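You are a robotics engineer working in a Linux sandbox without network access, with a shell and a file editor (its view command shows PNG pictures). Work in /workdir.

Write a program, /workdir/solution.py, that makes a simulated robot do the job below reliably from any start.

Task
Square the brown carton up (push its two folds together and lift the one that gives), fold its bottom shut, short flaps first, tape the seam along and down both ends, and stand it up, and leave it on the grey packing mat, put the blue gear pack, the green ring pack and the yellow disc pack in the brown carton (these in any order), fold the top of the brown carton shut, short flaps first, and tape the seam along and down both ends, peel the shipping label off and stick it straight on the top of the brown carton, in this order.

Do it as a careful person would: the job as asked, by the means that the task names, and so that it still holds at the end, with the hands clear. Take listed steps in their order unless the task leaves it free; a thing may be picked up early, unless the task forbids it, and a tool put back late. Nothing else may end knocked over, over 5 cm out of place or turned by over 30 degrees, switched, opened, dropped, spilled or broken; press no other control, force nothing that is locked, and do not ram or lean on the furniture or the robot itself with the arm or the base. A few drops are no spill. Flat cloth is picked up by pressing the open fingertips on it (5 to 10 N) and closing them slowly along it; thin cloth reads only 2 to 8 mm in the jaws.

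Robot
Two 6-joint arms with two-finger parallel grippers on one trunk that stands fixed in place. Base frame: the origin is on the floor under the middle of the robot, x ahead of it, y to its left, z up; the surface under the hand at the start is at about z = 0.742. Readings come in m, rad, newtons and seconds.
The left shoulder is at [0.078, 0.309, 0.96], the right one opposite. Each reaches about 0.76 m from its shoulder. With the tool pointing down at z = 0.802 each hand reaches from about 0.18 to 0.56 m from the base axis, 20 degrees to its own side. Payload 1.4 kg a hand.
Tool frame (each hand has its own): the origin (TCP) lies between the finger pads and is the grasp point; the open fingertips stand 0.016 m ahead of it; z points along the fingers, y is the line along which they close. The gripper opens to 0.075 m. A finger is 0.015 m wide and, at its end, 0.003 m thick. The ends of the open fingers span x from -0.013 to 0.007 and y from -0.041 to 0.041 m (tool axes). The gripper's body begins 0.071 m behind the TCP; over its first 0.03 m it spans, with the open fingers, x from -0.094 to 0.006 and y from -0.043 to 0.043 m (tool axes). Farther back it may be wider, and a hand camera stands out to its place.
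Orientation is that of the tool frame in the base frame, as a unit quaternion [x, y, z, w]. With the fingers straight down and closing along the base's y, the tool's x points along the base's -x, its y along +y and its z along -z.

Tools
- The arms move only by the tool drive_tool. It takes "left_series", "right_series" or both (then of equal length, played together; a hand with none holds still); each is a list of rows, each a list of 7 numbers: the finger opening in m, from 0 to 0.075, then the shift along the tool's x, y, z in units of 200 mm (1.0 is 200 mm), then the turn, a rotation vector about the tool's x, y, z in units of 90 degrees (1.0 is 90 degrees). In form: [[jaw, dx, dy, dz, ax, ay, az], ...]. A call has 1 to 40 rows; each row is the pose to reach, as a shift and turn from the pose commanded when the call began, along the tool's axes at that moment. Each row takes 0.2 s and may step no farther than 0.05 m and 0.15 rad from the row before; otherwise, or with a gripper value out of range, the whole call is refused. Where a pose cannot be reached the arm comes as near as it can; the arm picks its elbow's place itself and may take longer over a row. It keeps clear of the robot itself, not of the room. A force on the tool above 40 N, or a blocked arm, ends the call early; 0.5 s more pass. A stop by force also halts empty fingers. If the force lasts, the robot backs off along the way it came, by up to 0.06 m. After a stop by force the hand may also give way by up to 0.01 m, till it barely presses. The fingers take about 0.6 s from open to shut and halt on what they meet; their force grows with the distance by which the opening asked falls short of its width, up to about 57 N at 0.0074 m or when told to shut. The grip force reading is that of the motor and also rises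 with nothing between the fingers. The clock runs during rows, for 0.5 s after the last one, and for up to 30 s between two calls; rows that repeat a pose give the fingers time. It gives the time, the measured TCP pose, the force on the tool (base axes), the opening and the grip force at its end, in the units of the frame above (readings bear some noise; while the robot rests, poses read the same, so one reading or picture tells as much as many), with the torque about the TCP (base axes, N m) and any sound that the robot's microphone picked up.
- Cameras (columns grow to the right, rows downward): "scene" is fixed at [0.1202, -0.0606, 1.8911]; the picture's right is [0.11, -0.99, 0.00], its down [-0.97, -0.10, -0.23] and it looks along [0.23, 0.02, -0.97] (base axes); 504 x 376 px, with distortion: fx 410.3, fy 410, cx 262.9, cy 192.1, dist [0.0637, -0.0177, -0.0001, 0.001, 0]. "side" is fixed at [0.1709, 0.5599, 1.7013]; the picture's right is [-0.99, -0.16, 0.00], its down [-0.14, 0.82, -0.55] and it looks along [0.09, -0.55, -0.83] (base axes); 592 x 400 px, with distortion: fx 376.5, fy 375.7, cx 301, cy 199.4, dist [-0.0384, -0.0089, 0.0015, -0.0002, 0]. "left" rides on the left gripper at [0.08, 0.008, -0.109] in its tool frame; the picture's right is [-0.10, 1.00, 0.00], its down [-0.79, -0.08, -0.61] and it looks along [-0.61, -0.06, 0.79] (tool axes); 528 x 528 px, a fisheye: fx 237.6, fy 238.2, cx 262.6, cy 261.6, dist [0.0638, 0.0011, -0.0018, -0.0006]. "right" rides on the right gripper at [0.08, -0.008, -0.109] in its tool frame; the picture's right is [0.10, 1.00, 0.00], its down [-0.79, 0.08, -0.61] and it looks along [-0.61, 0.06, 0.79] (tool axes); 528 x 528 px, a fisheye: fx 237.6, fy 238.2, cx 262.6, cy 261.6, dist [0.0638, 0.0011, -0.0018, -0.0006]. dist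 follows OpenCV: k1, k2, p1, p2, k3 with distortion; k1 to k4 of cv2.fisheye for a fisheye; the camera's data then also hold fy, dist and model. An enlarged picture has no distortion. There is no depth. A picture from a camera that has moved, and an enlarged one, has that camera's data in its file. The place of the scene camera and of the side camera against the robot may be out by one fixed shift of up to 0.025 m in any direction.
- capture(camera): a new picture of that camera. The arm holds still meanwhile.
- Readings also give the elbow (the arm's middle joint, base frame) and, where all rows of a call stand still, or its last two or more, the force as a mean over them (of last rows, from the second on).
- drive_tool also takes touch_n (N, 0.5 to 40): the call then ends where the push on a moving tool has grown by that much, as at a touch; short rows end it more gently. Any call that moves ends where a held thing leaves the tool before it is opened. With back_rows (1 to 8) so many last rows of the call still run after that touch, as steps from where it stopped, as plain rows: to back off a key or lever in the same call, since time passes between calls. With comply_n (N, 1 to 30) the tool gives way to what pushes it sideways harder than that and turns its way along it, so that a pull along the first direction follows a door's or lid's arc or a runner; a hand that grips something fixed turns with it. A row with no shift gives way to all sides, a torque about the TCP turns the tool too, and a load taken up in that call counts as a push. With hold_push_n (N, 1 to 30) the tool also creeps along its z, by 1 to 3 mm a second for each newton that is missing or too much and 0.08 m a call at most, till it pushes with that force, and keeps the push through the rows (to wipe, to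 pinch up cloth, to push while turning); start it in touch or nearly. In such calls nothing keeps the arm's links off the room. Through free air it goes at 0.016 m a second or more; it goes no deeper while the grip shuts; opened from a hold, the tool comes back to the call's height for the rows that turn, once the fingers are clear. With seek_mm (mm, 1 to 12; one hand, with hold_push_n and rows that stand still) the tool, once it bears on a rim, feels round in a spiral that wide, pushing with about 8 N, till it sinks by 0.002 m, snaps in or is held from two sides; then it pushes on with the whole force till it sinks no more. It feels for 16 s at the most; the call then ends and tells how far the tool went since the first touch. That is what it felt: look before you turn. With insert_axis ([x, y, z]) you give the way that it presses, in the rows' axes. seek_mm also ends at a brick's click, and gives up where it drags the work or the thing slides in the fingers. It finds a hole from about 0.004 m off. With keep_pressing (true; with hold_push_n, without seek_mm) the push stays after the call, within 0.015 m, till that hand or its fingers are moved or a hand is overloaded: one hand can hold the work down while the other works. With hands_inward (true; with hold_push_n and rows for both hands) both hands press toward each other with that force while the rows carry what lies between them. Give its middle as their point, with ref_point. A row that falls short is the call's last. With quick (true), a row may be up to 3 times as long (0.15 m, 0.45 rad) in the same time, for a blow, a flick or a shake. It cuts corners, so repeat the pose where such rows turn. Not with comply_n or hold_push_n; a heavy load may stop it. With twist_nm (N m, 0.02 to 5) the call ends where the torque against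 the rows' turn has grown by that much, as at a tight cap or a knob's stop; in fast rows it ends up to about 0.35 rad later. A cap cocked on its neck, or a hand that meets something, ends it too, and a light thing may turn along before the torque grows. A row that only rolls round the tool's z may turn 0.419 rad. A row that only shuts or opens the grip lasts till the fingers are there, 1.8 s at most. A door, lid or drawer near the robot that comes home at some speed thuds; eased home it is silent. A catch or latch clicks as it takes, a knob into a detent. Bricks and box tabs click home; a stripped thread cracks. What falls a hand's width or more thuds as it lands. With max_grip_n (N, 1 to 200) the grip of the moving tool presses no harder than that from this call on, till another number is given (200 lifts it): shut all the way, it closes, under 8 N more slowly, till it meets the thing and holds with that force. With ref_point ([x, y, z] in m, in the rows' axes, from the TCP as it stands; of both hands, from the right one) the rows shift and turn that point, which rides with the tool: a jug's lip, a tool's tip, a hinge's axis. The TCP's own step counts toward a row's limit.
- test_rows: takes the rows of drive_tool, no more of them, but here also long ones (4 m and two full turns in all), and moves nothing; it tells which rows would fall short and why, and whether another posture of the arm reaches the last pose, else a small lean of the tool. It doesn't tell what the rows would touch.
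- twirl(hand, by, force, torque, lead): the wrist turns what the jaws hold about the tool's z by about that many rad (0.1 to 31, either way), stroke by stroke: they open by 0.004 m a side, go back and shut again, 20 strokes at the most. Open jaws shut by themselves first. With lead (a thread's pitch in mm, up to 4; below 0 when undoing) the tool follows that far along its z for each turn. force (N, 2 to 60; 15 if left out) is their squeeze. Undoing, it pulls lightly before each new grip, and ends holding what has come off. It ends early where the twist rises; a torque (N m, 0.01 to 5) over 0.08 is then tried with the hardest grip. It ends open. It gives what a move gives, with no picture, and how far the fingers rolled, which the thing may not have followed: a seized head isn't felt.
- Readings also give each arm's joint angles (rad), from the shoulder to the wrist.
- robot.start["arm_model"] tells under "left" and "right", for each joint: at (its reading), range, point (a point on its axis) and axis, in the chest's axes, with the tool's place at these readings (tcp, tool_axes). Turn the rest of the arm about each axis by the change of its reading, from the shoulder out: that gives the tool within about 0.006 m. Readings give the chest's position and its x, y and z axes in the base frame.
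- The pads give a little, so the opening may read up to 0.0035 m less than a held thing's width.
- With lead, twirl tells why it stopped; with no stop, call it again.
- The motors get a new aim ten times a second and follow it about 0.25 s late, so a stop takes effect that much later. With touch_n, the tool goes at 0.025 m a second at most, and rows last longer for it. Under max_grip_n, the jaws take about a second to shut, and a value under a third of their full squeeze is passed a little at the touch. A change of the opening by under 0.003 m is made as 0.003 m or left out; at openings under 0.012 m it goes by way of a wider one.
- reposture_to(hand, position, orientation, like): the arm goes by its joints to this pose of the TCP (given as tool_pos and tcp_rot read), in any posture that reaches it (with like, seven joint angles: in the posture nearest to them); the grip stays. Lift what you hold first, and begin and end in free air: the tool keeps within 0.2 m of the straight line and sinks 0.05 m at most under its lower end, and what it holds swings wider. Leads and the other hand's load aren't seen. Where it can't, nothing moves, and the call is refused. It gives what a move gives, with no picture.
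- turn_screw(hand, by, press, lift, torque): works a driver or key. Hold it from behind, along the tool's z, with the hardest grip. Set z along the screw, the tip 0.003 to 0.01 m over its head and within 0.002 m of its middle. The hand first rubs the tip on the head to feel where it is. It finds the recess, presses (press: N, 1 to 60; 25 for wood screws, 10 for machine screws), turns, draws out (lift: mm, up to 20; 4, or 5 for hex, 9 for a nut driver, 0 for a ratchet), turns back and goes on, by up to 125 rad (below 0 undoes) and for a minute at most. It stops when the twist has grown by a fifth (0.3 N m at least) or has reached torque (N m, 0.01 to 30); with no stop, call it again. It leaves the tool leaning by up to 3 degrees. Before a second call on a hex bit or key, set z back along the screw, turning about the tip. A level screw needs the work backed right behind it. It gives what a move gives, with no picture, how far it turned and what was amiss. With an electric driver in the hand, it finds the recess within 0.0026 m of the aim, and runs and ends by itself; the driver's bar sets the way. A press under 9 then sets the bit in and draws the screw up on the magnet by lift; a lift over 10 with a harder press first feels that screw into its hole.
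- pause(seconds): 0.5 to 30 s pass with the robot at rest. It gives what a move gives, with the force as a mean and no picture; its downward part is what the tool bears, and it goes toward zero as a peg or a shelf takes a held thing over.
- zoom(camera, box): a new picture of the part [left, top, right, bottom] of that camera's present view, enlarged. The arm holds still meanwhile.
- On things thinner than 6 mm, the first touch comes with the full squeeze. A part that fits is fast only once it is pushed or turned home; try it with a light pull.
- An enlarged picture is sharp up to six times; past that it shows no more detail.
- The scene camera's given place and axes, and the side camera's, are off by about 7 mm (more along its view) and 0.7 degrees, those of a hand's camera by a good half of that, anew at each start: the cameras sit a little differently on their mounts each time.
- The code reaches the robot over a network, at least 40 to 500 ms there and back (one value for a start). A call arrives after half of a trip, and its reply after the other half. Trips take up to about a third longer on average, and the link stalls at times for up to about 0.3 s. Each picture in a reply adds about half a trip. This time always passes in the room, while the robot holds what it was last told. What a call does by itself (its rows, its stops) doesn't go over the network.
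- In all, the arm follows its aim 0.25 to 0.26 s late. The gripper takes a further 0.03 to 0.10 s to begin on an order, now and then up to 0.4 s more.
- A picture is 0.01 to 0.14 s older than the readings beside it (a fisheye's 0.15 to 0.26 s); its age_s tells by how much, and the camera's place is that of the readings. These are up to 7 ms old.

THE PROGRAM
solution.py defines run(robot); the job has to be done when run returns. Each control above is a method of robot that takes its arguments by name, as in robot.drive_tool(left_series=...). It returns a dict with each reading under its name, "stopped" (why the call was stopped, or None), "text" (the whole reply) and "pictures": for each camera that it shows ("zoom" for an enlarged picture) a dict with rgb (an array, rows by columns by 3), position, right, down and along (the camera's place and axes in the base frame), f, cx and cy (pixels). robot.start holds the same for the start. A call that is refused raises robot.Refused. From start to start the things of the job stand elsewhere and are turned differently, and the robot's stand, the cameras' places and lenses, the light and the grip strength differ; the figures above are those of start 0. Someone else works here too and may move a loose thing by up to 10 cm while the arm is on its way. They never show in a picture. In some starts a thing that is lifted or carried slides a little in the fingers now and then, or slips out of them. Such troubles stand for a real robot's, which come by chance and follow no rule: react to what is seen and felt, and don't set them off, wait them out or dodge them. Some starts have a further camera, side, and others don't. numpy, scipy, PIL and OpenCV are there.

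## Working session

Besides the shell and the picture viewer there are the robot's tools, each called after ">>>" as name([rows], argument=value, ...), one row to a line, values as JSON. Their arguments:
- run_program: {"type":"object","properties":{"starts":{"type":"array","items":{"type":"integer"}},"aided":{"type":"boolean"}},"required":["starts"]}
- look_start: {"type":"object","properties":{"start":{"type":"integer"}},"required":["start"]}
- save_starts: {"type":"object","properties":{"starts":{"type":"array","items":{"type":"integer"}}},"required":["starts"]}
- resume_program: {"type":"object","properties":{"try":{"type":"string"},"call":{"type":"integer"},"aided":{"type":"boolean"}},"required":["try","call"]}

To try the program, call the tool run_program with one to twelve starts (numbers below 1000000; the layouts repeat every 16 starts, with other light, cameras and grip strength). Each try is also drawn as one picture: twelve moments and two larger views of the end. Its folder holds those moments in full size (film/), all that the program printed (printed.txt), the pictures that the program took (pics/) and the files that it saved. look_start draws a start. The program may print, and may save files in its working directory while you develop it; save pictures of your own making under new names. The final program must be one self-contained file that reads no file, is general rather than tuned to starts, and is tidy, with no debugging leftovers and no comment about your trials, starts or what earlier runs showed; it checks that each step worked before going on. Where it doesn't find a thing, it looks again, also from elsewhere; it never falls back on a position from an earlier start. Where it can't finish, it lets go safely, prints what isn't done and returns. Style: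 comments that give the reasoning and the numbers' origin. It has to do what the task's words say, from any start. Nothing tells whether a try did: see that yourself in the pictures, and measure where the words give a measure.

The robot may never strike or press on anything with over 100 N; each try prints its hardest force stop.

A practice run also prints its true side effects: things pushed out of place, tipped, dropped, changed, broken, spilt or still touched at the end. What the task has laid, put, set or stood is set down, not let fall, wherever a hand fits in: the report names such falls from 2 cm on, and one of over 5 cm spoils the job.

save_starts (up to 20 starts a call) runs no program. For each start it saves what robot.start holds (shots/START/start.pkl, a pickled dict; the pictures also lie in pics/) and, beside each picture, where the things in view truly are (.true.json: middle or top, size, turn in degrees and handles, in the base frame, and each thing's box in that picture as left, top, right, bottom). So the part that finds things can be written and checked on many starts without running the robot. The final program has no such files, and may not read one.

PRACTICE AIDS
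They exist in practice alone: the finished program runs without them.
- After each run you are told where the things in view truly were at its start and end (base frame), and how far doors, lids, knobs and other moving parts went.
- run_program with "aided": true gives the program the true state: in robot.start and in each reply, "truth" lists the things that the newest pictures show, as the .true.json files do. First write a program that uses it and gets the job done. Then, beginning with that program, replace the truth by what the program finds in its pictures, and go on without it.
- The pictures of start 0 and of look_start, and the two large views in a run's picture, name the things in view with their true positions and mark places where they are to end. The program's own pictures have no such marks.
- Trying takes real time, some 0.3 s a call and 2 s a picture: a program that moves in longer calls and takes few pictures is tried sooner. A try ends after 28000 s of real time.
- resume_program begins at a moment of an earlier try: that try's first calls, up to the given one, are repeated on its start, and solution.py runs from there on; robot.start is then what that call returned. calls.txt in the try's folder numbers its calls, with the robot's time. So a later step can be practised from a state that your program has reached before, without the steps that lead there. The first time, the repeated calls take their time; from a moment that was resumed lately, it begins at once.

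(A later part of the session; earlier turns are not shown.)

```bash
cd /workdir && cat prog/p3_vision.py
```

```text
# ---------------------------------------------------------------------------------------------------------
# Pictures, and fitting shapes to them
# ---------------------------------------------------------------------------------------------------------
# Colours are told by the logarithms of red / green and green / blue, less those of the white table. These
# keep their values through shadow, exposure and colour cast. The third range is the logarithm of the brightness
# against the picture's light parts. All were measured in hand pictures.
COLOURS = {"card": ((0.11, 0.34), (0.17, 0.56), (-2.4, 9)),
           "blue": ((-0.9, -0.17), (-0.9, -0.15), (-2.4, 9)),
           "green": ((-1.0, -0.2), (0.05, 0.7), (-2.4, 9)),
           "yellow": ((-0.12, 0.3), (0.62, 2.0), (-2.4, 9)),
           "orange": ((0.32, 0.75), (0.55, 1.4), (-2.4, 9)),
           "red": ((0.55, 1.8), (-0.15, 0.5), (-2.4, 9)),
           "dark": ((-0.2, 0.1), (-0.25, 0.15), (-9, -0.72)),
           "white": ((-0.15, 0.15), (-0.2, 0.2), (-0.5, 9))}
MAT_TINT = vec(-0.04, -0.05)


class View:
    """A picture of a hand's fisheye camera, and where that camera truly stood."""

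    def __init__(self, picture, frame):
        self.lens, self.frame = picture, frame
        self.rgb = cv2.GaussianBlur(picture["rgb"].astype(np.float32), (0, 0), 0.6)
        self.log = np.log(cv2.GaussianBlur(self.rgb, (0, 0), 0.7) + 2)
        self.white, self.masks = np.zeros(2), {}
        rows, columns = np.indices(self.rgb.shape[:2])
        self.shown = (np.hypot(columns - picture["cx"], rows - picture["cy"]) < 1.16 * picture["f"]).astype(np.uint8)
        self.light = np.percentile(self.log[self.shown > 0, 1], 92)

    def project(self, points):
        p = (points - place(self.frame)) @ axes(self.frame)
        off_axis = norm(p[..., :2]) + 1e-12
        angle = np.minimum(np.arctan2(off_axis, p[..., 2]), 1.7)
        radius = angle * np.polyval([*self.lens["dist"][::-1], 1], angle ** 2)
        focal = vec(self.lens["f"], self.lens["fy"])
        return p[..., :2] * (radius / off_axis)[..., None] * focal + (self.lens["cx"], self.lens["cy"])

    @staticmethod
    def sample(image, pixels):
        """The image's values at any array of pixels; zero outside."""
        flat = pixels.reshape(-1, 2).astype(np.float32)
        grid = np.resize(flat, (len(flat) // 1024 + 1, 1024, 2))
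        values = cv2.remap(image, grid, None, cv2.INTER_LINEAR)
        return values.reshape(-1, *image.shape[2:])[:len(flat)].reshape(pixels.shape[:-1] + image.shape[2:])

    def sees(self, points):
        return self.sample(self.shown, self.project(points)) > 0

    def hide(self, spheres):
        """Blanks an arm: its spheres, and the hulls of both fingers and of the gripper's body."""
        distance = norm(spheres[:, :3] - place(self.frame))
        pixels = self.project(spheres[:, :3]).astype(np.int32)
        for first, last in ((0, 28), (28, 56), (56, 71)):
            hull = cv2.convexHull(pixels[first:last])
            if self.lens["f"] * 1.6 > np.ptp(hull, axis=0).max() or distance[first:last].max() < 0.25:
                cv2.fillConvexPoly(self.shown, hull, 0)
        for pixel, radius, away in zip(pixels, spheres[:, 3] + 0.004, distance):
            if away > 0.09:     # nearer ones are the camera and its stalk
                cv2.circle(self.shown, pixel.tolist(), int(self.lens["f"] * radius / away) + 2, 0, -1)

    def hide_box(self, frame, half):
        """Blanks the top and the +x side of a box."""
        for face in (((1, 1, 1), (-1, 1, 1), (-1, -1, 1), (1, -1, 1)), ((1, 1, 1), (1, -1, 1), (1, -1, -1), (1, 1, -1))):
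            rim = carry(frame, polygon(half * face, 0.005)[0])
            cv2.fillPoly(self.shown, [self.project(rim).astype(np.int32)], 0)

    def tint(self, log):
        return -np.diff(log, axis=-1) - self.white

    def coloured(self, log, colour):
        low, high = np.transpose(COLOURS[colour])
        values = np.concatenate([self.tint(log), log.max(-1, keepdims=True) - self.light], -1)
        # An overexposed channel is in truth brighter than it reads, so a ratio may be larger, too.
        glare = np.concatenate([log[..., :2] > math.log(246), log[..., :1] > 9], -1) * np.maximum(low, 0) * 0.6
        return ((values > low - glare) & (values < high)).all(-1)

    def shows(self, points, colour):
        """+1 where a point's pixel has the colour, -1 where it hasn't, 0 where the picture can't tell."""
        if colour not in self.masks:
            mask = self.coloured(self.log, colour).astype(np.uint8) * self.shown
            if colour in ("blue", "green", "yellow"):       # the packs' white labels count as part of them
                mask = cv2.morphologyEx(mask, cv2.MORPH_CLOSE, np.ones((3, 3)))
                for contour in cv2.findContours(mask, cv2.RETR_EXTERNAL, cv2.CHAIN_APPROX_SIMPLE)[0]:
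                    cv2.fillConvexPoly(mask, cv2.convexHull(contour), 1)
            self.masks[colour] = (2 * mask.astype(np.float32) - 1) * self.shown
        return self.sample(self.masks[colour], self.project(points))

    def edges(self, points, along, outward, reach, accept):
        """Searches across the image of each edge point, `reach` pixels either way, for the nearest strong step
        whose colours inside and outside pass `accept`. Gives pixels, normals, and which were found."""
        pixels = self.project(points)
        tangent = unit(self.project(points + 0.001 * along) - pixels)
        normal = tangent[:, ::-1] * (-1, 1)
        normal *= np.sign(((self.project(points + 0.001 * outward) - pixels) * normal).sum(1))[:, None]
        offsets = np.arange(-reach - 3, reach + 3.1, 0.5)
        line = pixels[:, None] + offsets[:, None] * normal[:, None]
        rgb = sum(self.sample(self.rgb, line + k * tangent[:, None]) for k in (-1.5, 0, 1.5)) / 3
        log, shown = np.log(rgb + 2), self.sample(self.shown, line) > 0
        size = norm(rgb[:, 4:] - rgb[:, :-4])[:, 3:-3]
        before, here, after = size[:, :-2], size[:, 1:-1], size[:, 2:]
        contrast = here / (norm(rgb[:, 6:-6]) + 20)
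        good = (here > before) & (here >= after) & (contrast > 0.04) & shown[:, :-12] & shown[:, 12:]
        good &= accept(log[:, 1:-11], log[:, 11:-1])
        score = good * np.minimum(contrast, 0.15) * np.exp(-(offsets[6:-6] / reach) ** 2)
        pick = np.arange(len(points)), score.argmax(1)
        peak = (before[pick] - after[pick]) / (before[pick] - 2 * here[pick] + after[pick] - 1e-6)
        found = offsets[6:-6][pick[1]] + 0.25 * np.clip(peak, -1, 1)
        return pixels + found[:, None] * normal, normal, good[pick]


def search(score, mean, cov, counts, rng):
    """Cross-entropy search: draws guesses, keeps the best tenth and draws again round those."""
    best, spread = np.array([mean], float), cov
    for count in counts:
        guesses = best[rng.integers(0, len(best), count)] + rng.multivariate_normal(0 * mean, spread, count)
        guesses = np.vstack([best, guesses])
        doubt = ((guesses - mean) @ np.linalg.inv(cov) * (guesses - mean)).sum(1)
        best = guesses[np.argsort(0.002 * doubt - score(guesses))[:max(count // 25, 4)]]
        spread = 0.25 * spread + 0.3 * np.cov(best.T).reshape(cov.shape) * (len(best) > len(mean))
    return best[0]


def refine(views, frames, outline, x, mean, cov, reaches):
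    """Fits the parameters x of a shape to edges, with shrinking reach (pixels). frames(x) gives the poses of its
    parts; outline(view, frames) its edge points in that view: part, place, direction and outward normal in the
    part's frame, and the test of their colours. Gives x, its covariance, and the share of points that fit."""
    prior = np.linalg.inv(cov)
    for reach in reaches:
        matches, expected, now = [], 0, frames(x)
        for view in views:
            part, local, along, outward, accept = outline(view, now)
            points = np.einsum("nij,nj->ni", axes(now)[part], local) + place(now)[part]
            along, outward = (np.einsum("nij,nj->ni", axes(now)[part], d) for d in (along, outward))
            pixels, normal, found = view.edges(points, along, outward, reach, accept)
            matches.append((view, part[found], local[found], pixels[found], normal[found]))
            expected += view.sees(points).sum()

        def misses(guess):
            T = frames(guess)
            return np.concatenate([
                ((view.project(np.einsum("nij,nj->ni", axes(T)[part], local) + place(T)[part]) - pixels)
                 * normal).sum(1) for view, part, local, pixels, normal in matches])

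        J, miss, scale = slope(misses, x), misses(x), max(0.25 * reach, 0.6)
        step = np.zeros(len(x))
        for _ in range(5):
            # Neighbouring points err alike, so each counts as if it were some times less sure.
            weight = 1 / (1 + ((miss + J @ step) / scale) ** 2) ** 2 / (1.5 * scale) ** 2
            information = J.T @ (J * weight[:, None]) + prior
            step = -np.linalg.solve(information, J.T @ (weight * miss) + prior @ (x - mean))
        x = x + step
    return x, np.linalg.inv(information), (np.abs(misses(x)) < 1.2).sum() / max(expected, 30)


def polygon(corners, spacing, closed=True):
    """Points along a line of corners, with its direction there."""
    corners = np.array(corners, float)
    points, along = [], []
    for a, b in zip(corners, np.roll(corners, -1, 0)[:len(corners) - (not closed)]):
        count = max(int(norm(b - a) / spacing), 2)
        points += list(np.linspace(a, b, count + 2)[1:-1])
        along += [unit(b - a)] * count
    return np.array(points), np.array(along)


# ---------------------------------------------------------------------------------------------------------
# Calibration by the mat's outline and by the fingers' own outline
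# ---------------------------------------------------------------------------------------------------------
MAT_Z, TABLE_Z = 0.742, 0.740
MAT_HALF = vec(0.16, 0.215, 0.001)      # measured in pictures
MAT_POINTS, MAT_ALONG = polygon([MAT_HALF * (i, j, 0) for i, j in ((1, 1), (-1, 1), (-1, -1), (1, -1))], 0.008)
MAT_OUTWARD = np.cross(MAT_ALONG, Z)
# What the arm's model leaves unexplained in one picture (m, rad).
PICTURE_SD = np.r_[np.full(3, 0.0007), np.radians([0.15] * 3)]


def mat_to_table(inside, outside):
    """The table is about e^0.65 times as bright as the mat, alike in all three colours."""
    step = outside - inside
    return (step.min(-1) > 0.3) & (step.max(-1) < 1.0) & (np.ptp(step, axis=-1) < 0.22)


def mat_likeness(view, mats, width):
    """For a stack of mat poses: the share of the outline that has mat just inside and table just outside."""
    inside, outside = (view.project(carry(mats, MAT_POINTS[::3] + MAT_OUTWARD[::3] * w)) for w in (-width, width))
    shown = view.sample(view.shown, inside) * view.sample(view.shown, outside)
    return (mat_to_table(view.sample(view.log, inside), view.sample(view.log, outside)) * shown).mean(-1)


def fit_mat(view, mat, cov):
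    """The twist by which the camera stood off view.frame, given its covariance; and how well the mat fits."""
    def seen_as(twist):
        return view.frame @ inverse(nudged(view.frame, twist)) @ mat

    def outline(*_):
        return np.zeros(len(MAT_POINTS), int), MAT_POINTS, MAT_ALONG, MAT_OUTWARD, mat_to_table

    none = np.zeros(6)
    doubt = np.percentile(norm(slope(lambda t: view.project(carry(seen_as(t), MAT_POINTS)), none)
                               @ np.linalg.cholesky(cov)).max(1), 75)
    guess = none
    if doubt > 2.5:     # pixels
        guess = search(lambda t: sum(mat_likeness(view, seen_as(t), w) for w in (0.005, 0.012, 0.025)),
                       none, cov, (3000, 800, 800, 800, 800), np.random.default_rng(0))
    return refine([view], lambda t: seen_as(t)[None], outline, guess, none, cov, (7, 5, 3, 2))


def learn(arm, J, cov, change, cov_after):
    """Passes what was learnt about a quantity (slope J by the arm's errors) on to these errors."""
    gain = arm.error_cov @ J.T @ np.linalg.inv(cov)
    arm.set_error(arm.error + gain @ change)
    arm.error_cov = arm.error_cov - gain @ (cov - cov_after) @ gain.T


def given_frame(picture):
    return pose(picture["position"], np.transpose([picture["right"], picture["down"], picture["along"]]))


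def camera_model(arm, picture):
    """The camera's true pose as a function of the arm's errors."""
    mount, angles = inverse(arm.reading) @ given_frame(picture), arm.link_angles()
    return lambda error: arm.pose_at(angles, error) @ nudged(mount, error[12:])


def take_view(rig, arm):
    """A picture of this hand. Where the mat shows, it corrects the camera's pose and the arm's model."""
    picture = rig.read(rig.robot.capture(camera=arm.name))["pictures"][arm.name]
    camera = camera_model(arm, picture)
    view = View(picture, camera(arm.error))
    view.fit = 0
    for each in rig.arms:
        view.hide(each.spheres(each.joints(each.pose)[0], each.gap))
    view.hide_box(*rig.boxes["crossbar"])
    if rig.mat is not None:
        J = slope(lambda error: twist_between(view.frame, camera(error)), arm.error)
        loaded = norm(arm.push) + 9.81 * arm.mass
        cov = J @ arm.error_cov @ J.T + np.diag((PICTURE_SD * (1 + loaded / 2)) ** 2)
        twist, cov_after, view.fit = fit_mat(view, rig.mat, cov)
        if view.fit > 0.25 and twist @ np.linalg.solve(cov, twist) < 50:
            learn(arm, J, cov, twist, cov_after)
            view.frame = nudged(view.frame, twist)
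            inside, outside = (view.sample(view.log, view.project(carry(rig.mat, MAT_POINTS + MAT_OUTWARD * w)))
                               for w in (-0.005, 0.005))
            good = mat_to_table(inside, outside)
            if good.sum() > 25:
                arm.tints.append(np.median(view.tint(inside[good]), 0) - MAT_TINT)
    if arm.tints:
        view.white = np.median(arm.tints, 0)
    return view


def calibrate_mount(arm, views, given_mount):
    """Ties the fingertips to the camera. The brightest value of each pixel over several pictures shows the dark
    open fingers on a light ground; their outline (tool frame) was measured in such pictures."""
    corners = [(-0.0391, 0.0378, -0.03), (-0.0078, 0.0378, 0.016), (0.0052, 0.0378, 0.016),
               (0.0052, 0.0406, 0.016), (0.0077, 0.0438, -0.0141), (0.0077, 0.0505, -0.03)]
    points, along = polygon(corners, 0.0025, closed=False)
    outward = np.where(points[:, 1:2] < 0.0379, -Y, np.where(points[:, 2:] > 0.0159, Z, Y))
    points, along, outward = (np.vstack([a, a * (1, -1, 1)]) for a in (points, along, outward))
    view = View(dict(views[0].lens, rgb=np.max([v.lens["rgb"] for v in views], 0)), given_mount)

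    def seen_as(twist):
        return given_mount @ inverse(nudged(given_mount, twist))

    def likeness(twists):
        inside, outside = (view.sample(view.log, view.project(carry(seen_as(twists), points + outward * w)))
                           for w in (-0.0012, 0.0012))
        return np.clip((outside - inside).min(-1), 0, 0.8).mean(-1)

    def outline(*_):
        return np.zeros(len(points), int), points, along, outward, lambda i, o: (o - i).min(-1) > 0.35

    mean, cov = arm.error[12:], arm.error_cov[12:, 12:]
    guess = search(likeness, mean, 2 * cov, (2000, 500, 500, 500), np.random.default_rng(0))
    twist, cov_after, fit = refine([view], lambda t: seen_as(t)[None], outline, guess, mean, cov, (5, 3, 3))
    if fit > 0.6:
        learn(arm, np.eye(18)[12:], cov, twist - mean, cov_after)


def in_sight(arm, tools, points):
    """For a stack of tool poses: the share of the points that the hand's camera shows beside its fingers."""
    p = (carry(inverse(tools), points) - camera_place(arm.name)) @ turn(Y, -37.7)
    angle = np.arctan2(norm(p[..., :2]), p[..., 2])
    down, aside = np.moveaxis(unit(p[..., :2]) * angle[..., None] * (-1, 1), -1, 0)
    return ((angle < 1.08) & (down < np.maximum(-0.1, np.abs(aside) - 0.42))).mean(-1)


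def viewpoints(rig, arm, points, distance, elevation=(35, 90), count=3000):
    """Tool poses, free and within reach, from which the camera shows most of the points; and that share."""
    rng = rig.rng
    R = attitude(rng.uniform(-180, 180, count), 90 - rng.uniform(*elevation, count), rng.uniform(-180, 180, count))
    eye = points.mean(0) - R @ (turn(Y, -10) @ Z) * rng.uniform(*distance, (count, 1))
    tools = holding(eye, R, camera_place(arm.name))
    tools = tools[arm.joints(tools)[1] > 0.2][:300]
    tools = tools[gaps(arm.spheres(arm.joints(tools)[0]), rig.obstacles(), rig.other(arm).body()).min(-1) > 0.03]
    return tools, in_sight(arm, tools, points)


def find_mat(rig):
    """First sight of the mat, from high over the middle of the right arm's reach."""
    arm = rig.right
    for y, azimuth in ((-0.25, 0), (-0.2, 30), (-0.35, -15)):
        rig.travel(arm, pose((0.33, y, 1.03), attitude(azimuth, 20)))
        view = take_view(rig, arm)

        def mats(x):    # the mat's x and y, and a turn of the camera
            moved = nudged(view.frame, np.concatenate([0 * x[..., 2:], x[..., 2:]], -1))
            return view.frame @ inverse(moved) @ flat_pose(x[..., 0], x[..., 1], 0, MAT_Z)

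        x = search(lambda x: sum(mat_likeness(view, mats(x), w) for w in (0.005, 0.012, 0.025)),
                   vec(0.48, y, 0, 0, 0), np.diag(vec(0.12, 0.14, 0.035, 0.035, 0.06) ** 2),
                   (20000, 3000, 1500, 1500, 1500, 1500), rig.rng)
        rig.mat = flat_pose(x[0], x[1], 0, MAT_Z)
        if take_view(rig, arm).fit > 0.45:
            return
        rig.mat, arm.error_cov = None, np.diag(ERROR_SD ** 2)
        arm.set_error(ERROR_MEAN)
    raise Mishap("the grey mat is not to be seen")


def calibrate(rig, arm):
    """Looks at the mat from where the arm's model is least sure, till five pictures have shown it well.
    Gives these, and the hand's mean place in them: true, and as read."""
    outline, views, places = carry(rig.mat, MAT_POINTS[::4]), [], []
    for _ in range(10):
        tools, share = viewpoints(rig, arm, outline, (0.28, 0.62), (25, 90))
        tools = tools[share >= min(0.8, 0.9 * share.max())][:25]
        angles = arm.joints(tools)[0] - arm.error[:6]
        J = slope(lambda error: twist_between(tools, arm.pose_at(angles, error)), arm.error)
        doubt = np.linalg.slogdet(J @ arm.error_cov @ J.transpose(0, 2, 1) + np.diag(PICTURE_SD ** 2))[1]
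        rig.travel(arm, tools[np.argmax(doubt - norm(angles - arm.q) if views else -norm(angles - arm.q))], OPEN)
        view = take_view(rig, arm)
        if view.fit > 0.4:
            views.append(view)
            places.append((place(arm.pose), place(arm.reading)))
        if len(views) == 5:
            calibrate_mount(arm, views, inverse(arm.reading) @ given_frame(view.lens))
            return views, np.mean(places, 0)
    raise Mishap(f"the {arm.name} camera doesn't show the mat well enough")


def get_bearings(rig):
    """Finds the mat and calibrates both arms by it. Gives the pictures that were taken on the way."""
    # Till the things are found, all the table counts as covered a hand high.
    rig.boxes["unseen"] = pose((0.7, 0, MAT_Z)), vec(0.6, 1.2, 0.09)
    rig.park(rig.left)
    find_mat(rig)
    # A leaflet on a stand leans back behind the mat; the arms keep out of that whole space.
    leaflet, half = pose((0.39, -0.09, 0.07), turn(Y, 36)), vec(0.11, 0.3, 0.2)
    rig.boxes["leaflet"] = rig.mat @ leaflet, half
    views, (true, read) = calibrate(rig, rig.right)
    # The first sight of the mat was some centimetres off, and the arm's base has taken that up. Readings of
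    # the hand's place err by only a few millimetres, so they tell how to move everything back.
    back = pose(read * (1, 1, 0), spin(Z, -rig.right.error[11])) @ pose(-true * (1, 1, 0))
    rig.mat = back @ rig.mat
    rig.boxes["leaflet"] = rig.mat @ leaflet, half
    origin, error = pose(ARM_BASE["right"]), rig.right.error.copy()
    error[6:12] = twist_between(origin, back @ rig.right.base() @ origin)
    rig.right.set_error(error)
    for view in views:
        view.frame = back @ view.frame
    rig.park(rig.right)
    return views + calibrate(rig, rig.left)[0]
```

```bash
cd /workdir && cat prog/p4_things.py prog/pz_dev.py cal/fake.py short.sh lastm.sh
```

```text
# ---------------------------------------------------------------------------------------------------------
# The things of the job, as sets of boxes that are fitted to the pictures
# ---------------------------------------------------------------------------------------------------------
def cast(eye, points, frames, halves):
    """Where the rays from the eye through the points enter each box: 1 is at the point, inf is a miss."""
    turned = np.swapaxes(axes(frames), -1, -2).astype(np.float32)
    start = turned @ (eye - place(frames))[..., None].astype(np.float32)
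    pace = 1 / (turned @ (points - eye).T.astype(np.float32) + 1e-9)
    middle, reach = -start * pace, halves[:, :, None].astype(np.float32) * np.abs(pace)
    enter, leave = (middle - reach).max(-2), (middle + reach).min(-2)
    return np.where((enter < leave) & (enter > 0), enter, np.float32(np.inf))


def box_edges(halves, spacing):
    """Points along the edges of boxes: the box's number, the place, the direction, and both faces' normals."""
    rows = []
    for part, half in enumerate(halves):
        for k, i, j in itertools.product(range(3), (-1, 1), (-1, 1)):
            along, one, two = np.roll(np.eye(3), -k, 0) * vec(1, i, j)[:, None]
            count = int(2 * half[k] / spacing)
            rows += [np.r_[part, (one + two + along * u) * half, along, one, two]
                     for u in (np.arange(count) + 0.5) / max(count, 1) * 2 - 1]
    rows = np.array(rows)
    return (rows[:, 0].astype(int), *np.split(rows[:, 1:], 4, 1))


class Thing:
    """A rigid thing. `parts` are its boxes: colour, pose in the thing's frame, half sizes. `unseen` are more
    boxes, which count only for keeping clear."""

    def __init__(self, name, parts, rest_z, spacing=0.006, unseen=()):
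        self.name, self.rest_z, self.unseen = name, rest_z, unseen
        self.colours, self.local, self.halves = (np.array(column) for column in zip(*parts))
        self.edges = box_edges(self.halves, spacing)
        self.pose, self.form = None, np.zeros(0)        # `form` holds the angles of what can move in it
        self.share = 0                                  # of its outline that fitted at the last look
        self.doubt = None

    def layout(self, form):
        return self.local

    def frames(self, x):
        """The poses of its boxes, for a twist from where it is thought to be, followed by a form."""
        return nudged(self.pose, x[..., :6])[..., None, :, :] @ self.layout(x[..., 6:])

    def boxes(self):
        return list(zip(self.pose @ self.layout(self.form), self.halves)) + [
            (self.pose @ frame, half) for frame, half in self.unseen]

    def corners(self):
        signs = np.array(list(itertools.product((-1, 1), repeat=3)))
        return np.vstack([carry(frame, signs * half) for frame, half in self.boxes()])

    def outline(self, view, frames):
        """The visible edges beyond which the camera sees the room, another colour or something well behind."""
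        part, local, along, one, two = self.edges
        eye, R = place(view.frame), axes(frames)[part]
        points, first, second = (np.einsum("nij,nj->ni", R, v) for v in (local, one, two))
        points += place(frames)[part]
        rim = ((eye - points) * first).sum(1) * ((eye - points) * second).sum(1) < 0
        part, local, along, one, two, points, first, second = (
            column[rim] for column in (*self.edges, points, first, second))
        inside, outside = (cast(eye, points + way * (first + second), frames, self.halves) for way in (-5e-4, 5e-4))
        distance = norm(points - eye)
        alone = np.isinf(outside.min(0)) | (self.colours[outside.argmin(0)] != self.colours[part])
        keep = ((1 - inside.min(0)) * distance < 0.004) & (alone | ((outside.min(0) - 1) * distance > 0.015))
        colours, alone = self.colours[part[keep]], alone[keep]

        def accept(log_inside, log_outside):
            good = np.zeros(log_inside.shape[:-1], bool)
            for colour in set(colours):
                mine = colours == colour
                good[mine] = view.coloured(log_inside[mine], colour) & ~(
                    alone[mine, None] & view.coloured(log_outside[mine], colour))
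            return good

        return part[keep], local[keep], along[keep], (one + two)[keep], accept

    def likeness(self, views, spread, rng):
        """A score for guesses: the rays through the thing that show its colour, less those that don't."""
        corners = self.corners()
        points = rng.uniform(corners.min(0) - spread - 0.015, corners.max(0) + spread + 0.015, (300, 3))
        shown = [np.array([view.shows(points, colour) for colour in self.colours]) for view in views]
        rays = np.arange(len(points))
        most = max(sum((s[0] > 0).sum() for s in shown), 20)

        def score(guesses):
            total = 0
            for view, colours in zip(views, shown):
                depth = cast(place(view.frame), points, self.frames(guesses), self.halves)
                total = total + (colours[depth.argmin(-2), rays] * np.isfinite(depth.min(-2))).sum(-1)
            return total / most

        return lambda guesses: np.concatenate([score(g) for g in np.array_split(guesses, len(guesses) // 100 + 1)])

    def fit(self, views, sd, counts=(), reaches=(6, 4, 3, 2)):
        """Corrects pose and form, which may be off by about `sd` (a twist, then the form's angles). With
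        `counts` a rough search by its colour comes first."""
        x = mean = np.r_[np.zeros(6), self.form]
        cov, rng = np.diag(np.square(sd)), np.random.default_rng(0)
        if counts:
            x = search(self.likeness(views, 1.5 * sd[:3], rng), mean, cov, counts, rng)
        x, cov, self.share = refine(views, self.frames, self.outline, x, mean, cov, reaches)
        self.pose, self.form, self.doubt = nudged(self.pose, x[:6]), x[6:], np.sqrt(np.diag(cov))
        return self.share

    def spot(self, views, mat):
        """Where on the table most pictures show its colour, at about the height of its middle."""
        points = carry(mat, np.moveaxis(np.mgrid[-0.2:0.3:0.008, -0.56:0.6:0.008, 0:1], 0, -1)[:, :, 0])
        points[..., 2] = self.rest_z
        votes = np.array([view.shows(points, self.colours[0]) for view in views])
        agreed = np.where(votes > 0, votes, 2 * votes).sum(0) / (np.abs(votes).sum(0) + 1)
        size = np.sort(self.halves[0])[1] / 0.008
        agreed = ndimage.gaussian_filter(np.maximum(agreed, 0), 0.7 * max(size, 2))
        return points[np.unravel_index(agreed.argmax(), agreed.shape)], agreed.max()


def on_table(shift, yaw):
    """The doubt of a pose on the table; its height and tilt are known but for errors of the cameras."""
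    return np.r_[shift, shift, 0.0015, np.radians([0.5, 0.5, yaw])]


def nearest_views(views, point, count):
    return sorted((view for view in views if view.sees(point)), key=lambda v: norm(place(v.frame) - point))[:count]


# Sizes of the packs, the gun and the feeder were measured in pictures.
PACK_SIZES = {"blue": vec(0.092, 0.048, 0.028), "green": vec(0.094, 0.048, 0.03), "yellow": vec(0.05, 0.05, 0.028)}
# The gun's frame: x from the handle to the head, y away from the roller's side, z along the roll's axis.
ROLL, ROLLER, HANDLE = vec(0.0368, 0.009, 0.001), vec(0.1415, -0.0505, 0), vec(-0.087, -0.018, 0)
# The feeder's frame: the label sticks out toward -y.
LABEL_HALF, LABEL_PLACE = vec(0.036, 0.023, 0.0003), vec(0, -0.06, 0.038)


def new_pack(colour):
    size = PACK_SIZES[colour]
    return Thing(colour + " pack", [(colour, np.eye(4), size / 2)], TABLE_Z + size[2] / 2, 0.004)


def new_gun():
    roll = [("orange", pose(ROLL, turn(Z, angle)), vec(0.0527, 0.0105, 0.024)) for angle in np.arange(8) * 22.5]
    return Thing("gun", roll + [("red", pose(HANDLE), vec(0.064, 0.0095, 0.0155))], TABLE_Z + 0.029,
                 unseen=[(pose((0.12, -0.04, 0)), vec(0.033, 0.023, 0.029))])


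def new_feeder():
    parts = [("dark", np.eye(4), vec(0.06, 0.059, 0.0375)), ("white", pose(LABEL_PLACE), LABEL_HALF)]
    return Thing("feeder", parts, TABLE_Z + 0.0375, 0.004)


# The carton, measured in pictures: length and width between its creases, thickness, and the flaps' length.
# The long flaps' creases lie 4 mm farther out than those of the short ones.
LENGTH, WIDTH, THICK, FLAP = 0.22, 0.15, 0.0035, 0.075
LONG_CREASE, SHORT_CREASE = 0.0505, 0.0466
FORM = "shear", "front", "right", "back", "left"


class Carton(Thing):
    """Its frame has x along its length and z toward the end that is being worked on. That end points up when
    the carton stands, and toward the flat pose's -y when it lies. The form holds the angle between its walls
    (90 when square), then the fold of the four flaps of that end and of the far end (0 open, 90 shut), in the
    order front (-y), right (+x), back, left."""

    def __init__(self):
        lengths, creases = (LENGTH, WIDTH) * 2, (LONG_CREASE, SHORT_CREASE) * 2
        walls = [vec(length, THICK, 2 * crease) / 2 for length, crease in zip(lengths, creases)]
        flaps = [vec(length - 0.007, THICK, FLAP) / 2 for length in lengths]
        super().__init__("carton", [("card", np.eye(4), half) for half in walls + flaps + flaps], MAT_Z, 0.008)
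        self.form, self.standing = np.r_[2.0, np.zeros(8)], False

    def layout(self, form):
        shear, none = form[..., 0], 0 * form[..., 0]
        side = np.stack([cosd(shear), sind(shear), none], -1) * WIDTH / 2
        # A lying carton rests on its front wall, so its middle sinks as it shears.
        middle = np.stack([none, (sind(shear) - 1) * WIDTH / 2 * (not self.standing), none], -1)
        walls = np.stack([pose(middle + offset, turn(Z, angle)) for offset, angle in (
            (-side, none), (X * LENGTH / 2, shear), (side, none + 180), (-X * LENGTH / 2, shear + 180))], -3)
        walls = walls @ pose(-Y * THICK / 2)
        creases = np.outer((LONG_CREASE, SHORT_CREASE) * 2, Z)
        near = walls @ pose(creases, turn(X, -form[..., 1:5])) @ pose(Z * FLAP / 2)
        far = walls @ pose(-creases, turn(X, form[..., 5:9])) @ pose(-Z * FLAP / 2)
        return np.concatenate([walls, near, far], -3)

    def posed(self, pose=None, **angles):
        """A copy that stands otherwise; `angles` may name shear, front, right, back and left."""
        other = copy.copy(self)
        other.pose = self.pose if pose is None else pose
        other.form = np.array([angles.get(name, now) for name, now in itertools.zip_longest(FORM, self.form)])
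        return other

    def lay(self, x, y, yaw, standing):
        """Thinks of it as resting on the mat there."""
        self.standing = standing
        height = LONG_CREASE + (THICK / 2 if self.form[5] > 45 else FLAP) if standing else WIDTH / 2 + THICK
        self.pose = flat_pose(x, y, yaw, MAT_Z + height) @ pose(0 * Z, turn(X, 0 if standing else 90))

    @property
    def yaw(self):
        return heading(self.pose[:3, 0])

    @property
    def foot(self):
        """The flat pose on the mat under its middle."""
        return flat_pose(*place(self.pose)[:2], self.yaw, MAT_Z)


def find_anywhere(thing, views, mat, good=0.55):
    """Finds a thing that rests on the table, wherever and however it is turned. Its colour tells about where
    it is; the likeliest turns are then fitted one by one, till the share `good` of its outline fits."""
    point, agreed = thing.spot(views, mat)
    near = nearest_views(views, point, 4)
    thing.share = 0
    if agreed < 0.1 or not near:
        return 0
    if isinstance(thing, Carton):
        thing.lay(*point[:2], 0, thing.standing)
    else:
        thing.pose = pose(point)
    rng, size, start = np.random.default_rng(0), np.ptp(thing.corners(), axis=0).max(), (thing.pose, thing.form)
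    guesses = np.tile(np.r_[np.zeros(6), thing.form], (8, 120, 1))
    guesses[..., 5] = (np.arange(8)[:, None] + rng.random((8, 120))) * math.pi / 4
    guesses[..., :3] = rng.normal(0, 0.008 + 0.1 * size, (8, 120, 3)) * (1, 1, 0) - spin(
        Z, guesses[..., 5]) @ (place(thing.local[0]) * (1, 1, 0))
    scores = thing.likeness(near, size * vec(0.3, 0.3, 0), rng)(np.vstack(guesses)).reshape(8, -1)
    fits = []
    for sector in np.argsort(-scores.max(1)):
        thing.pose, thing.form = nudged(start[0], guesses[sector, scores[sector].argmax(), :6]), start[1]
        thing.fit(near, np.r_[on_table(0.015, 12), np.full(len(thing.form), 0.5)], (300, 120, 120))
        fits.append((thing.share, thing.pose, thing.form))
        if thing.share > good:
            break
    thing.share, thing.pose, thing.form = max(fits, key=lambda fit: fit[0])
    return thing.share


def face_flat_right(carton, views):
    """A flat carton's outline is the same after a half turn, but the dark slots between its upper flaps lie off
    its middle, toward the left fold."""
    darkness = []
    for way in (1, -1):
        lines = np.array([[(way * (WIDTH - LENGTH) / 2 + x, side * y, 0.011) for x in np.arange(-6, 7) * 0.002]
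                          for side in (-1, 1) for y in np.arange(0.06, 0.12, 0.01)])
        points = carry(carton.foot, lines)
        dips = [(np.median(log, -1) - log.min(-1))[view.sees(points).all(-1)]
                for view in views for log in [view.sample(view.log[..., 1], view.project(points))]]
        darkness.append(np.concatenate(dips + [[0]]).mean())
    note('   slots', fmt(darkness, 1, 2), level=2)  #dev
    if darkness[1] > darkness[0]:
        carton.lay(*place(carton.pose)[:2], carton.yaw + 180, False)
        carton.fit(views, np.r_[on_table(0.004, 2), np.full(9, 0.5)])


def look_from(rig, arm, points, distance=(0.22, 0.42), elevation=(35, 80), avoid=()):
    """Takes the hand by a short way to where its camera shows the points and much of the mat's outline, and
    takes a picture. It keeps away from the places of the views `avoid`."""
    tools, share = viewpoints(rig, arm, points, distance, elevation)
    if not len(tools):
        raise Mishap(f"the {arm.name} camera finds no place to look from")
    way = norm((arm.joints(tools)[0] - arm.joints(arm.aim)[0]) * (1, 1, 1, 0.6, 0.6, 0.4))
    merit = 4 * share + in_sight(arm, tools, carry(rig.mat, MAT_POINTS[::6])) - 0.5 * way
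    for view in avoid:
        merit -= np.exp(-(norm(carry(tools, camera_place(arm.name)) - place(view.frame)) / 0.15) ** 2)
    rig.travel(arm, tools[merit.argmax()])
    return take_view(rig, arm)




# ---- development only
import pickle, glob, os, time as _time
np.set_printoptions(precision=4, suppress=True, linewidth=200)
LEVEL = 1; SPY = [None]
def note(*a, level=1):
    if level <= LEVEL: print(*a)
class Spy:
    """wraps the robot: keeps truth, prints odd lines"""
    def __init__(s, robot, n=0):
        s.r = robot; s.truth = {}; s.start = robot.start; s.Refused = robot.Refused; s.n = n; s.last = robot.start; s.note(robot.start); s.t0 = _time.time(); SPY[0] = s
    def note(s, r):
        for t in r.get('truth') or []: s.truth[t['name']] = t
        if 'time' in r: s.last = r
    def __getattr__(s, k):
        f = getattr(s.r, k)
        def g(**kw):
            s.n += 1; r = f(**kw); s.note(r)
            extra = [l[:150] for l in r['text'].split('\n') if l and not l.startswith(('time', 'left_', 'right_', 'chest', 'left joints', 'right joints', 'stops so far', 'heard: rip'))]
            if extra and k == 'drive_tool': print('   >>', s.n, extra)
            return r
        return g
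def pack_view(v): return dict(lens=v.lens, frame=v.frame, white=v.white, shown=np.packbits(v.shown), fit=v.fit)
def unpack_view(d):
    v = View(d['lens'], d['frame']); v.white = d['white']; v.shown = np.unpackbits(d['shown'])[:v.shown.size].reshape(v.shown.shape); v.fit = d['fit']; return v
def fmt(v, k=1e3, n=0): return '[' + ' '.join('%.*f' % (n, x * k) for x in np.ravel(v)) + ']'
class _P(pickle.Pickler):
    def persistent_id(s, o):
        if isinstance(o, Spy): return ('spy',)
        if isinstance(o, type) and globals().get(o.__name__) is o and o.__name__ in ('Rig', 'Arm', 'Thing', 'Carton', 'Job', 'View'): return ('cls', o.__name__)
class _U(pickle.Unpickler):
    def persistent_load(s, p): return SPY[0] if p[0] == 'spy' else globals()[p[1]]
def dump(o, f):
    with open(f, 'wb') as h: _P(h).dump(o)
def undump(f):
    with open(f, 'rb') as h: return _U(h).load()
def mark(job, name):
    s = SPY[0]; note('== %s at call %d, t %.0f, real %.0f' % (name, s.n, s.last['time'], _time.time() - s.t0))
    if not getattr(s, 'fake', 0): dump((job, s.truth), 'state_%d.pkl' % s.n)
def resume(robot, f):
    s = Spy(robot, int(f.split('_')[-1][:-4])); job, t = undump('/workdir/runs/' + f); s.truth = {**t, **s.truth}; return job
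def to_model(rig): return rig.mat @ pose(-vec(*SPY[0].truth['grey packing mat']['top']))
def angles():
    T = SPY[0].truth; return ' '.join(''.join(w[0] for w in k.split()[2:]) + '=%.0f' % t['now'] for k, t in sorted(T.items(), key=lambda kt: kt[0].split()[::-1]) if k.startswith('brown carton') and 'now' in t)
def peek(rig, what, cam='scene'):
    if LEVEL < 2 or getattr(SPY[0], 'fake', 0): return
    rig.read(rig.robot.capture(camera=cam)); t = SPY[0].truth.get('brown carton')
    if t: print('   peek', what, t['centre'], t['yaw'], t['tilt'], angles())
def report(rig, thing, views, before):
    s = SPY[0]
    if getattr(s, 'fake', 0): return
    dump(dict(views=[pack_view(v) for v in views], thing=thing, before=before, truth=s.truth, mat=rig.mat), 'look_%d.pkl' % s.n)
    note('  saw', s.n, thing.name, '%.2f' % thing.share, fmt(place(thing.pose)), 'yaw %.1f' % heading(thing.pose[:3, 0]), fmt(thing.form, 1), 'moved', fmt(place(thing.pose) - place(before[0])))
    t = s.truth.get('brown carton')
    if t and thing.name == 'carton':
        F = thing.pose @ thing.layout(thing.form); p = carry(to_model(rig), vec(*t['centre'])); d = place(F[[0, 2]]) - p; k = norm(d).argmin()
        note('      err', fmt(d[k], n=1), '%.1f' % wrap(thing.yaw - heading(rig.mat[:3, 0]) - t['yaw'], 180), angles())
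"""kinematic stand-in for the robot, to test reach and free ways on all layouts"""
exec(open('/workdir/cal/replay.py').read())
import json
def load_truth(s):
    T={}
    for f in glob.glob('/workdir/shots/%d/pics/*.true.json'%s):
        d=json.load(open(f))
        for t in (d if isinstance(d,list) else d.get('things',d)): T[t['name']]=t
    return T
class Kin:
    class Refused(Exception): pass
    def __init__(s,truth):
        s.T={h:pose((.27,-MIRROR[h]*.47,1.03),attitude(-MIRROR[h]*30,15)) for h in MIRROR}; s.gap={h:.075 for h in MIRROR}; s.start=s.reply(); s.start['truth']=list(truth.values()); s.held=.003
    def reply(s):
        r=dict(text='',stopped=None,time=0)
        for h in MIRROR: r.update({h+'_tool_pos':place(s.T[h]),h+'_tcp_rot':Rotation.from_matrix(axes(s.T[h])).as_quat(),h+'_finger_gap':s.gap[h],h+'_ft_force':[0,0,0]})
        return r
    def drive_tool(s,**kw):
        for h in MIRROR:
            if h+'_series' in kw: r=np.array(kw[h+'_series'][-1]); s.T[h]=s.T[h]@pose(r[1:4]*.2,from_rotvec(r[4:]*math.pi/2)); s.gap[h]=max(r[0],s.held)
        return s.reply()
    def reposture_to(s,**kw): return s.reply()
def fake_rig(l):
    T=load_truth(l); spy=Spy(Kin(T)); spy.fake=1; rig=Rig(spy); rig.mat=flat_pose(*MATS[l],0,MAT_Z)
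    rig.boxes['leaflet']=rig.mat@pose((0.39,-0.09,0.07),turn(Y,36)),vec(.11,.3,.2)
    for a in rig.arms: a.command_for=lambda q,push,before,a=a: chain(a.name,q)[0]; a.link_angles=lambda a=a:a.q; a.error=a.error*0
    rig.lose_step(rig.arms)
    c=Carton(); t=T['brown carton inside']; p=carry(tpose(t,np.eye(4),'top'),vec(.075,.045,0)); c.lay(p[0],p[1],t['yaw'],False)
    gun=new_gun(); gun.pose=flat_pose(MATS[l][0]-.016,MATS[l][1]-.341,10,.769); fe=new_feeder(); fe.pose=tpose(T['shipping label'],np.eye(4))@pose(-LABEL_PLACE)
    ps=[new_pack(k) for k in PACK_SIZES]
    for p,n in zip(ps,('blue gear pack','green ring pack','yellow disc pack')): p.pose=tpose(T[n],np.eye(4))
    rig.things=[c,gun,fe]+ps
    return rig
def take_view(rig,arm):
    class V: frame=arm.aim@pose(camera_place(arm.name))
    return V
def _fit(self,*a,**k): self.share=1; return 1
Thing.fit=_fit
def why(rig,arm,ways,cost,what,moments=None,**sc):
    K=ways.shape[1]; S=lambda k:{**sc,**(moments[k] if moments else {})}
    f=np.array([rig.freedom(arm,ways[:,k],**S(k)) for k in range(K)]); i=np.argmax(f.min(0)-.01*cost); o=[]
    for k in range(K):
        s=S(k); q,room=arm.joints(ways[i,k]); sp=arm.spheres(q,s.get('gap')); but=s.get('but',())
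        d={n:box_gaps(sp,b) for n,b in rig.boxes.items() if n not in but and n!='table'}; d['table']=box_gaps(sp,rig.boxes['table'])[56:]
        d.update({t.name+str(j):box_gaps(sp,b) for t in rig.things if t not in but for j,b in enumerate(t.boxes())})
        far=norm(sp[:,:3]-carry(ways[i,k],TIP))>.04
        d.update({'T%d'%j:np.where(far,box_gaps(sp,b),1) for j,b in enumerate(s.get('touched',()))})
        n=min(d,key=lambda n:d[n].min()); other=s.get('beside'); other=rig.other(arm).body() if other is None else other
        o.append('%.1f(room %.2f %s#%d %.0f arm %.0f)'%(f[k,i],room,n,d[n].argmin(),d[n].min()*1e3,min(sphere_gap(sp,other),.999)*1e3))
    print('   why',what,*o)
_choose=Rig.choose
def choose(rig,arm,ways,cost,what,*a,**k):
    try: return _choose(rig,arm,ways,cost,what,*a,**k)
    except Mishap:
        if LEVEL>0: why(rig,arm,ways,cost,what,*a,**k)
        raise
Rig.choose=choose
#!/bin/bash
grep -v 'flap gap\|slide' | cut -c1-260 | awk '{ if ($1=="choose") printf "%s.%s %s/%s; ", substr($2,1,1),$3,$(NF-4),$(NF-2); else if ($1=="lifter") printf "%s ", $0; else print }'
#!/bin/bash
# lastm.sh cols scale [glob] [sed range]: montage of the newest run's own pictures -> tmp/a.png
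d=$(ls -d /workdir/runs/* | sort -V | tail -1); cd $d/pics
python3 /workdir/mont.py /workdir/tmp/a.png $1 $2 $(ls ${3:-*.png} | grep -v '^000' | sed -n "${4:-p}")
```

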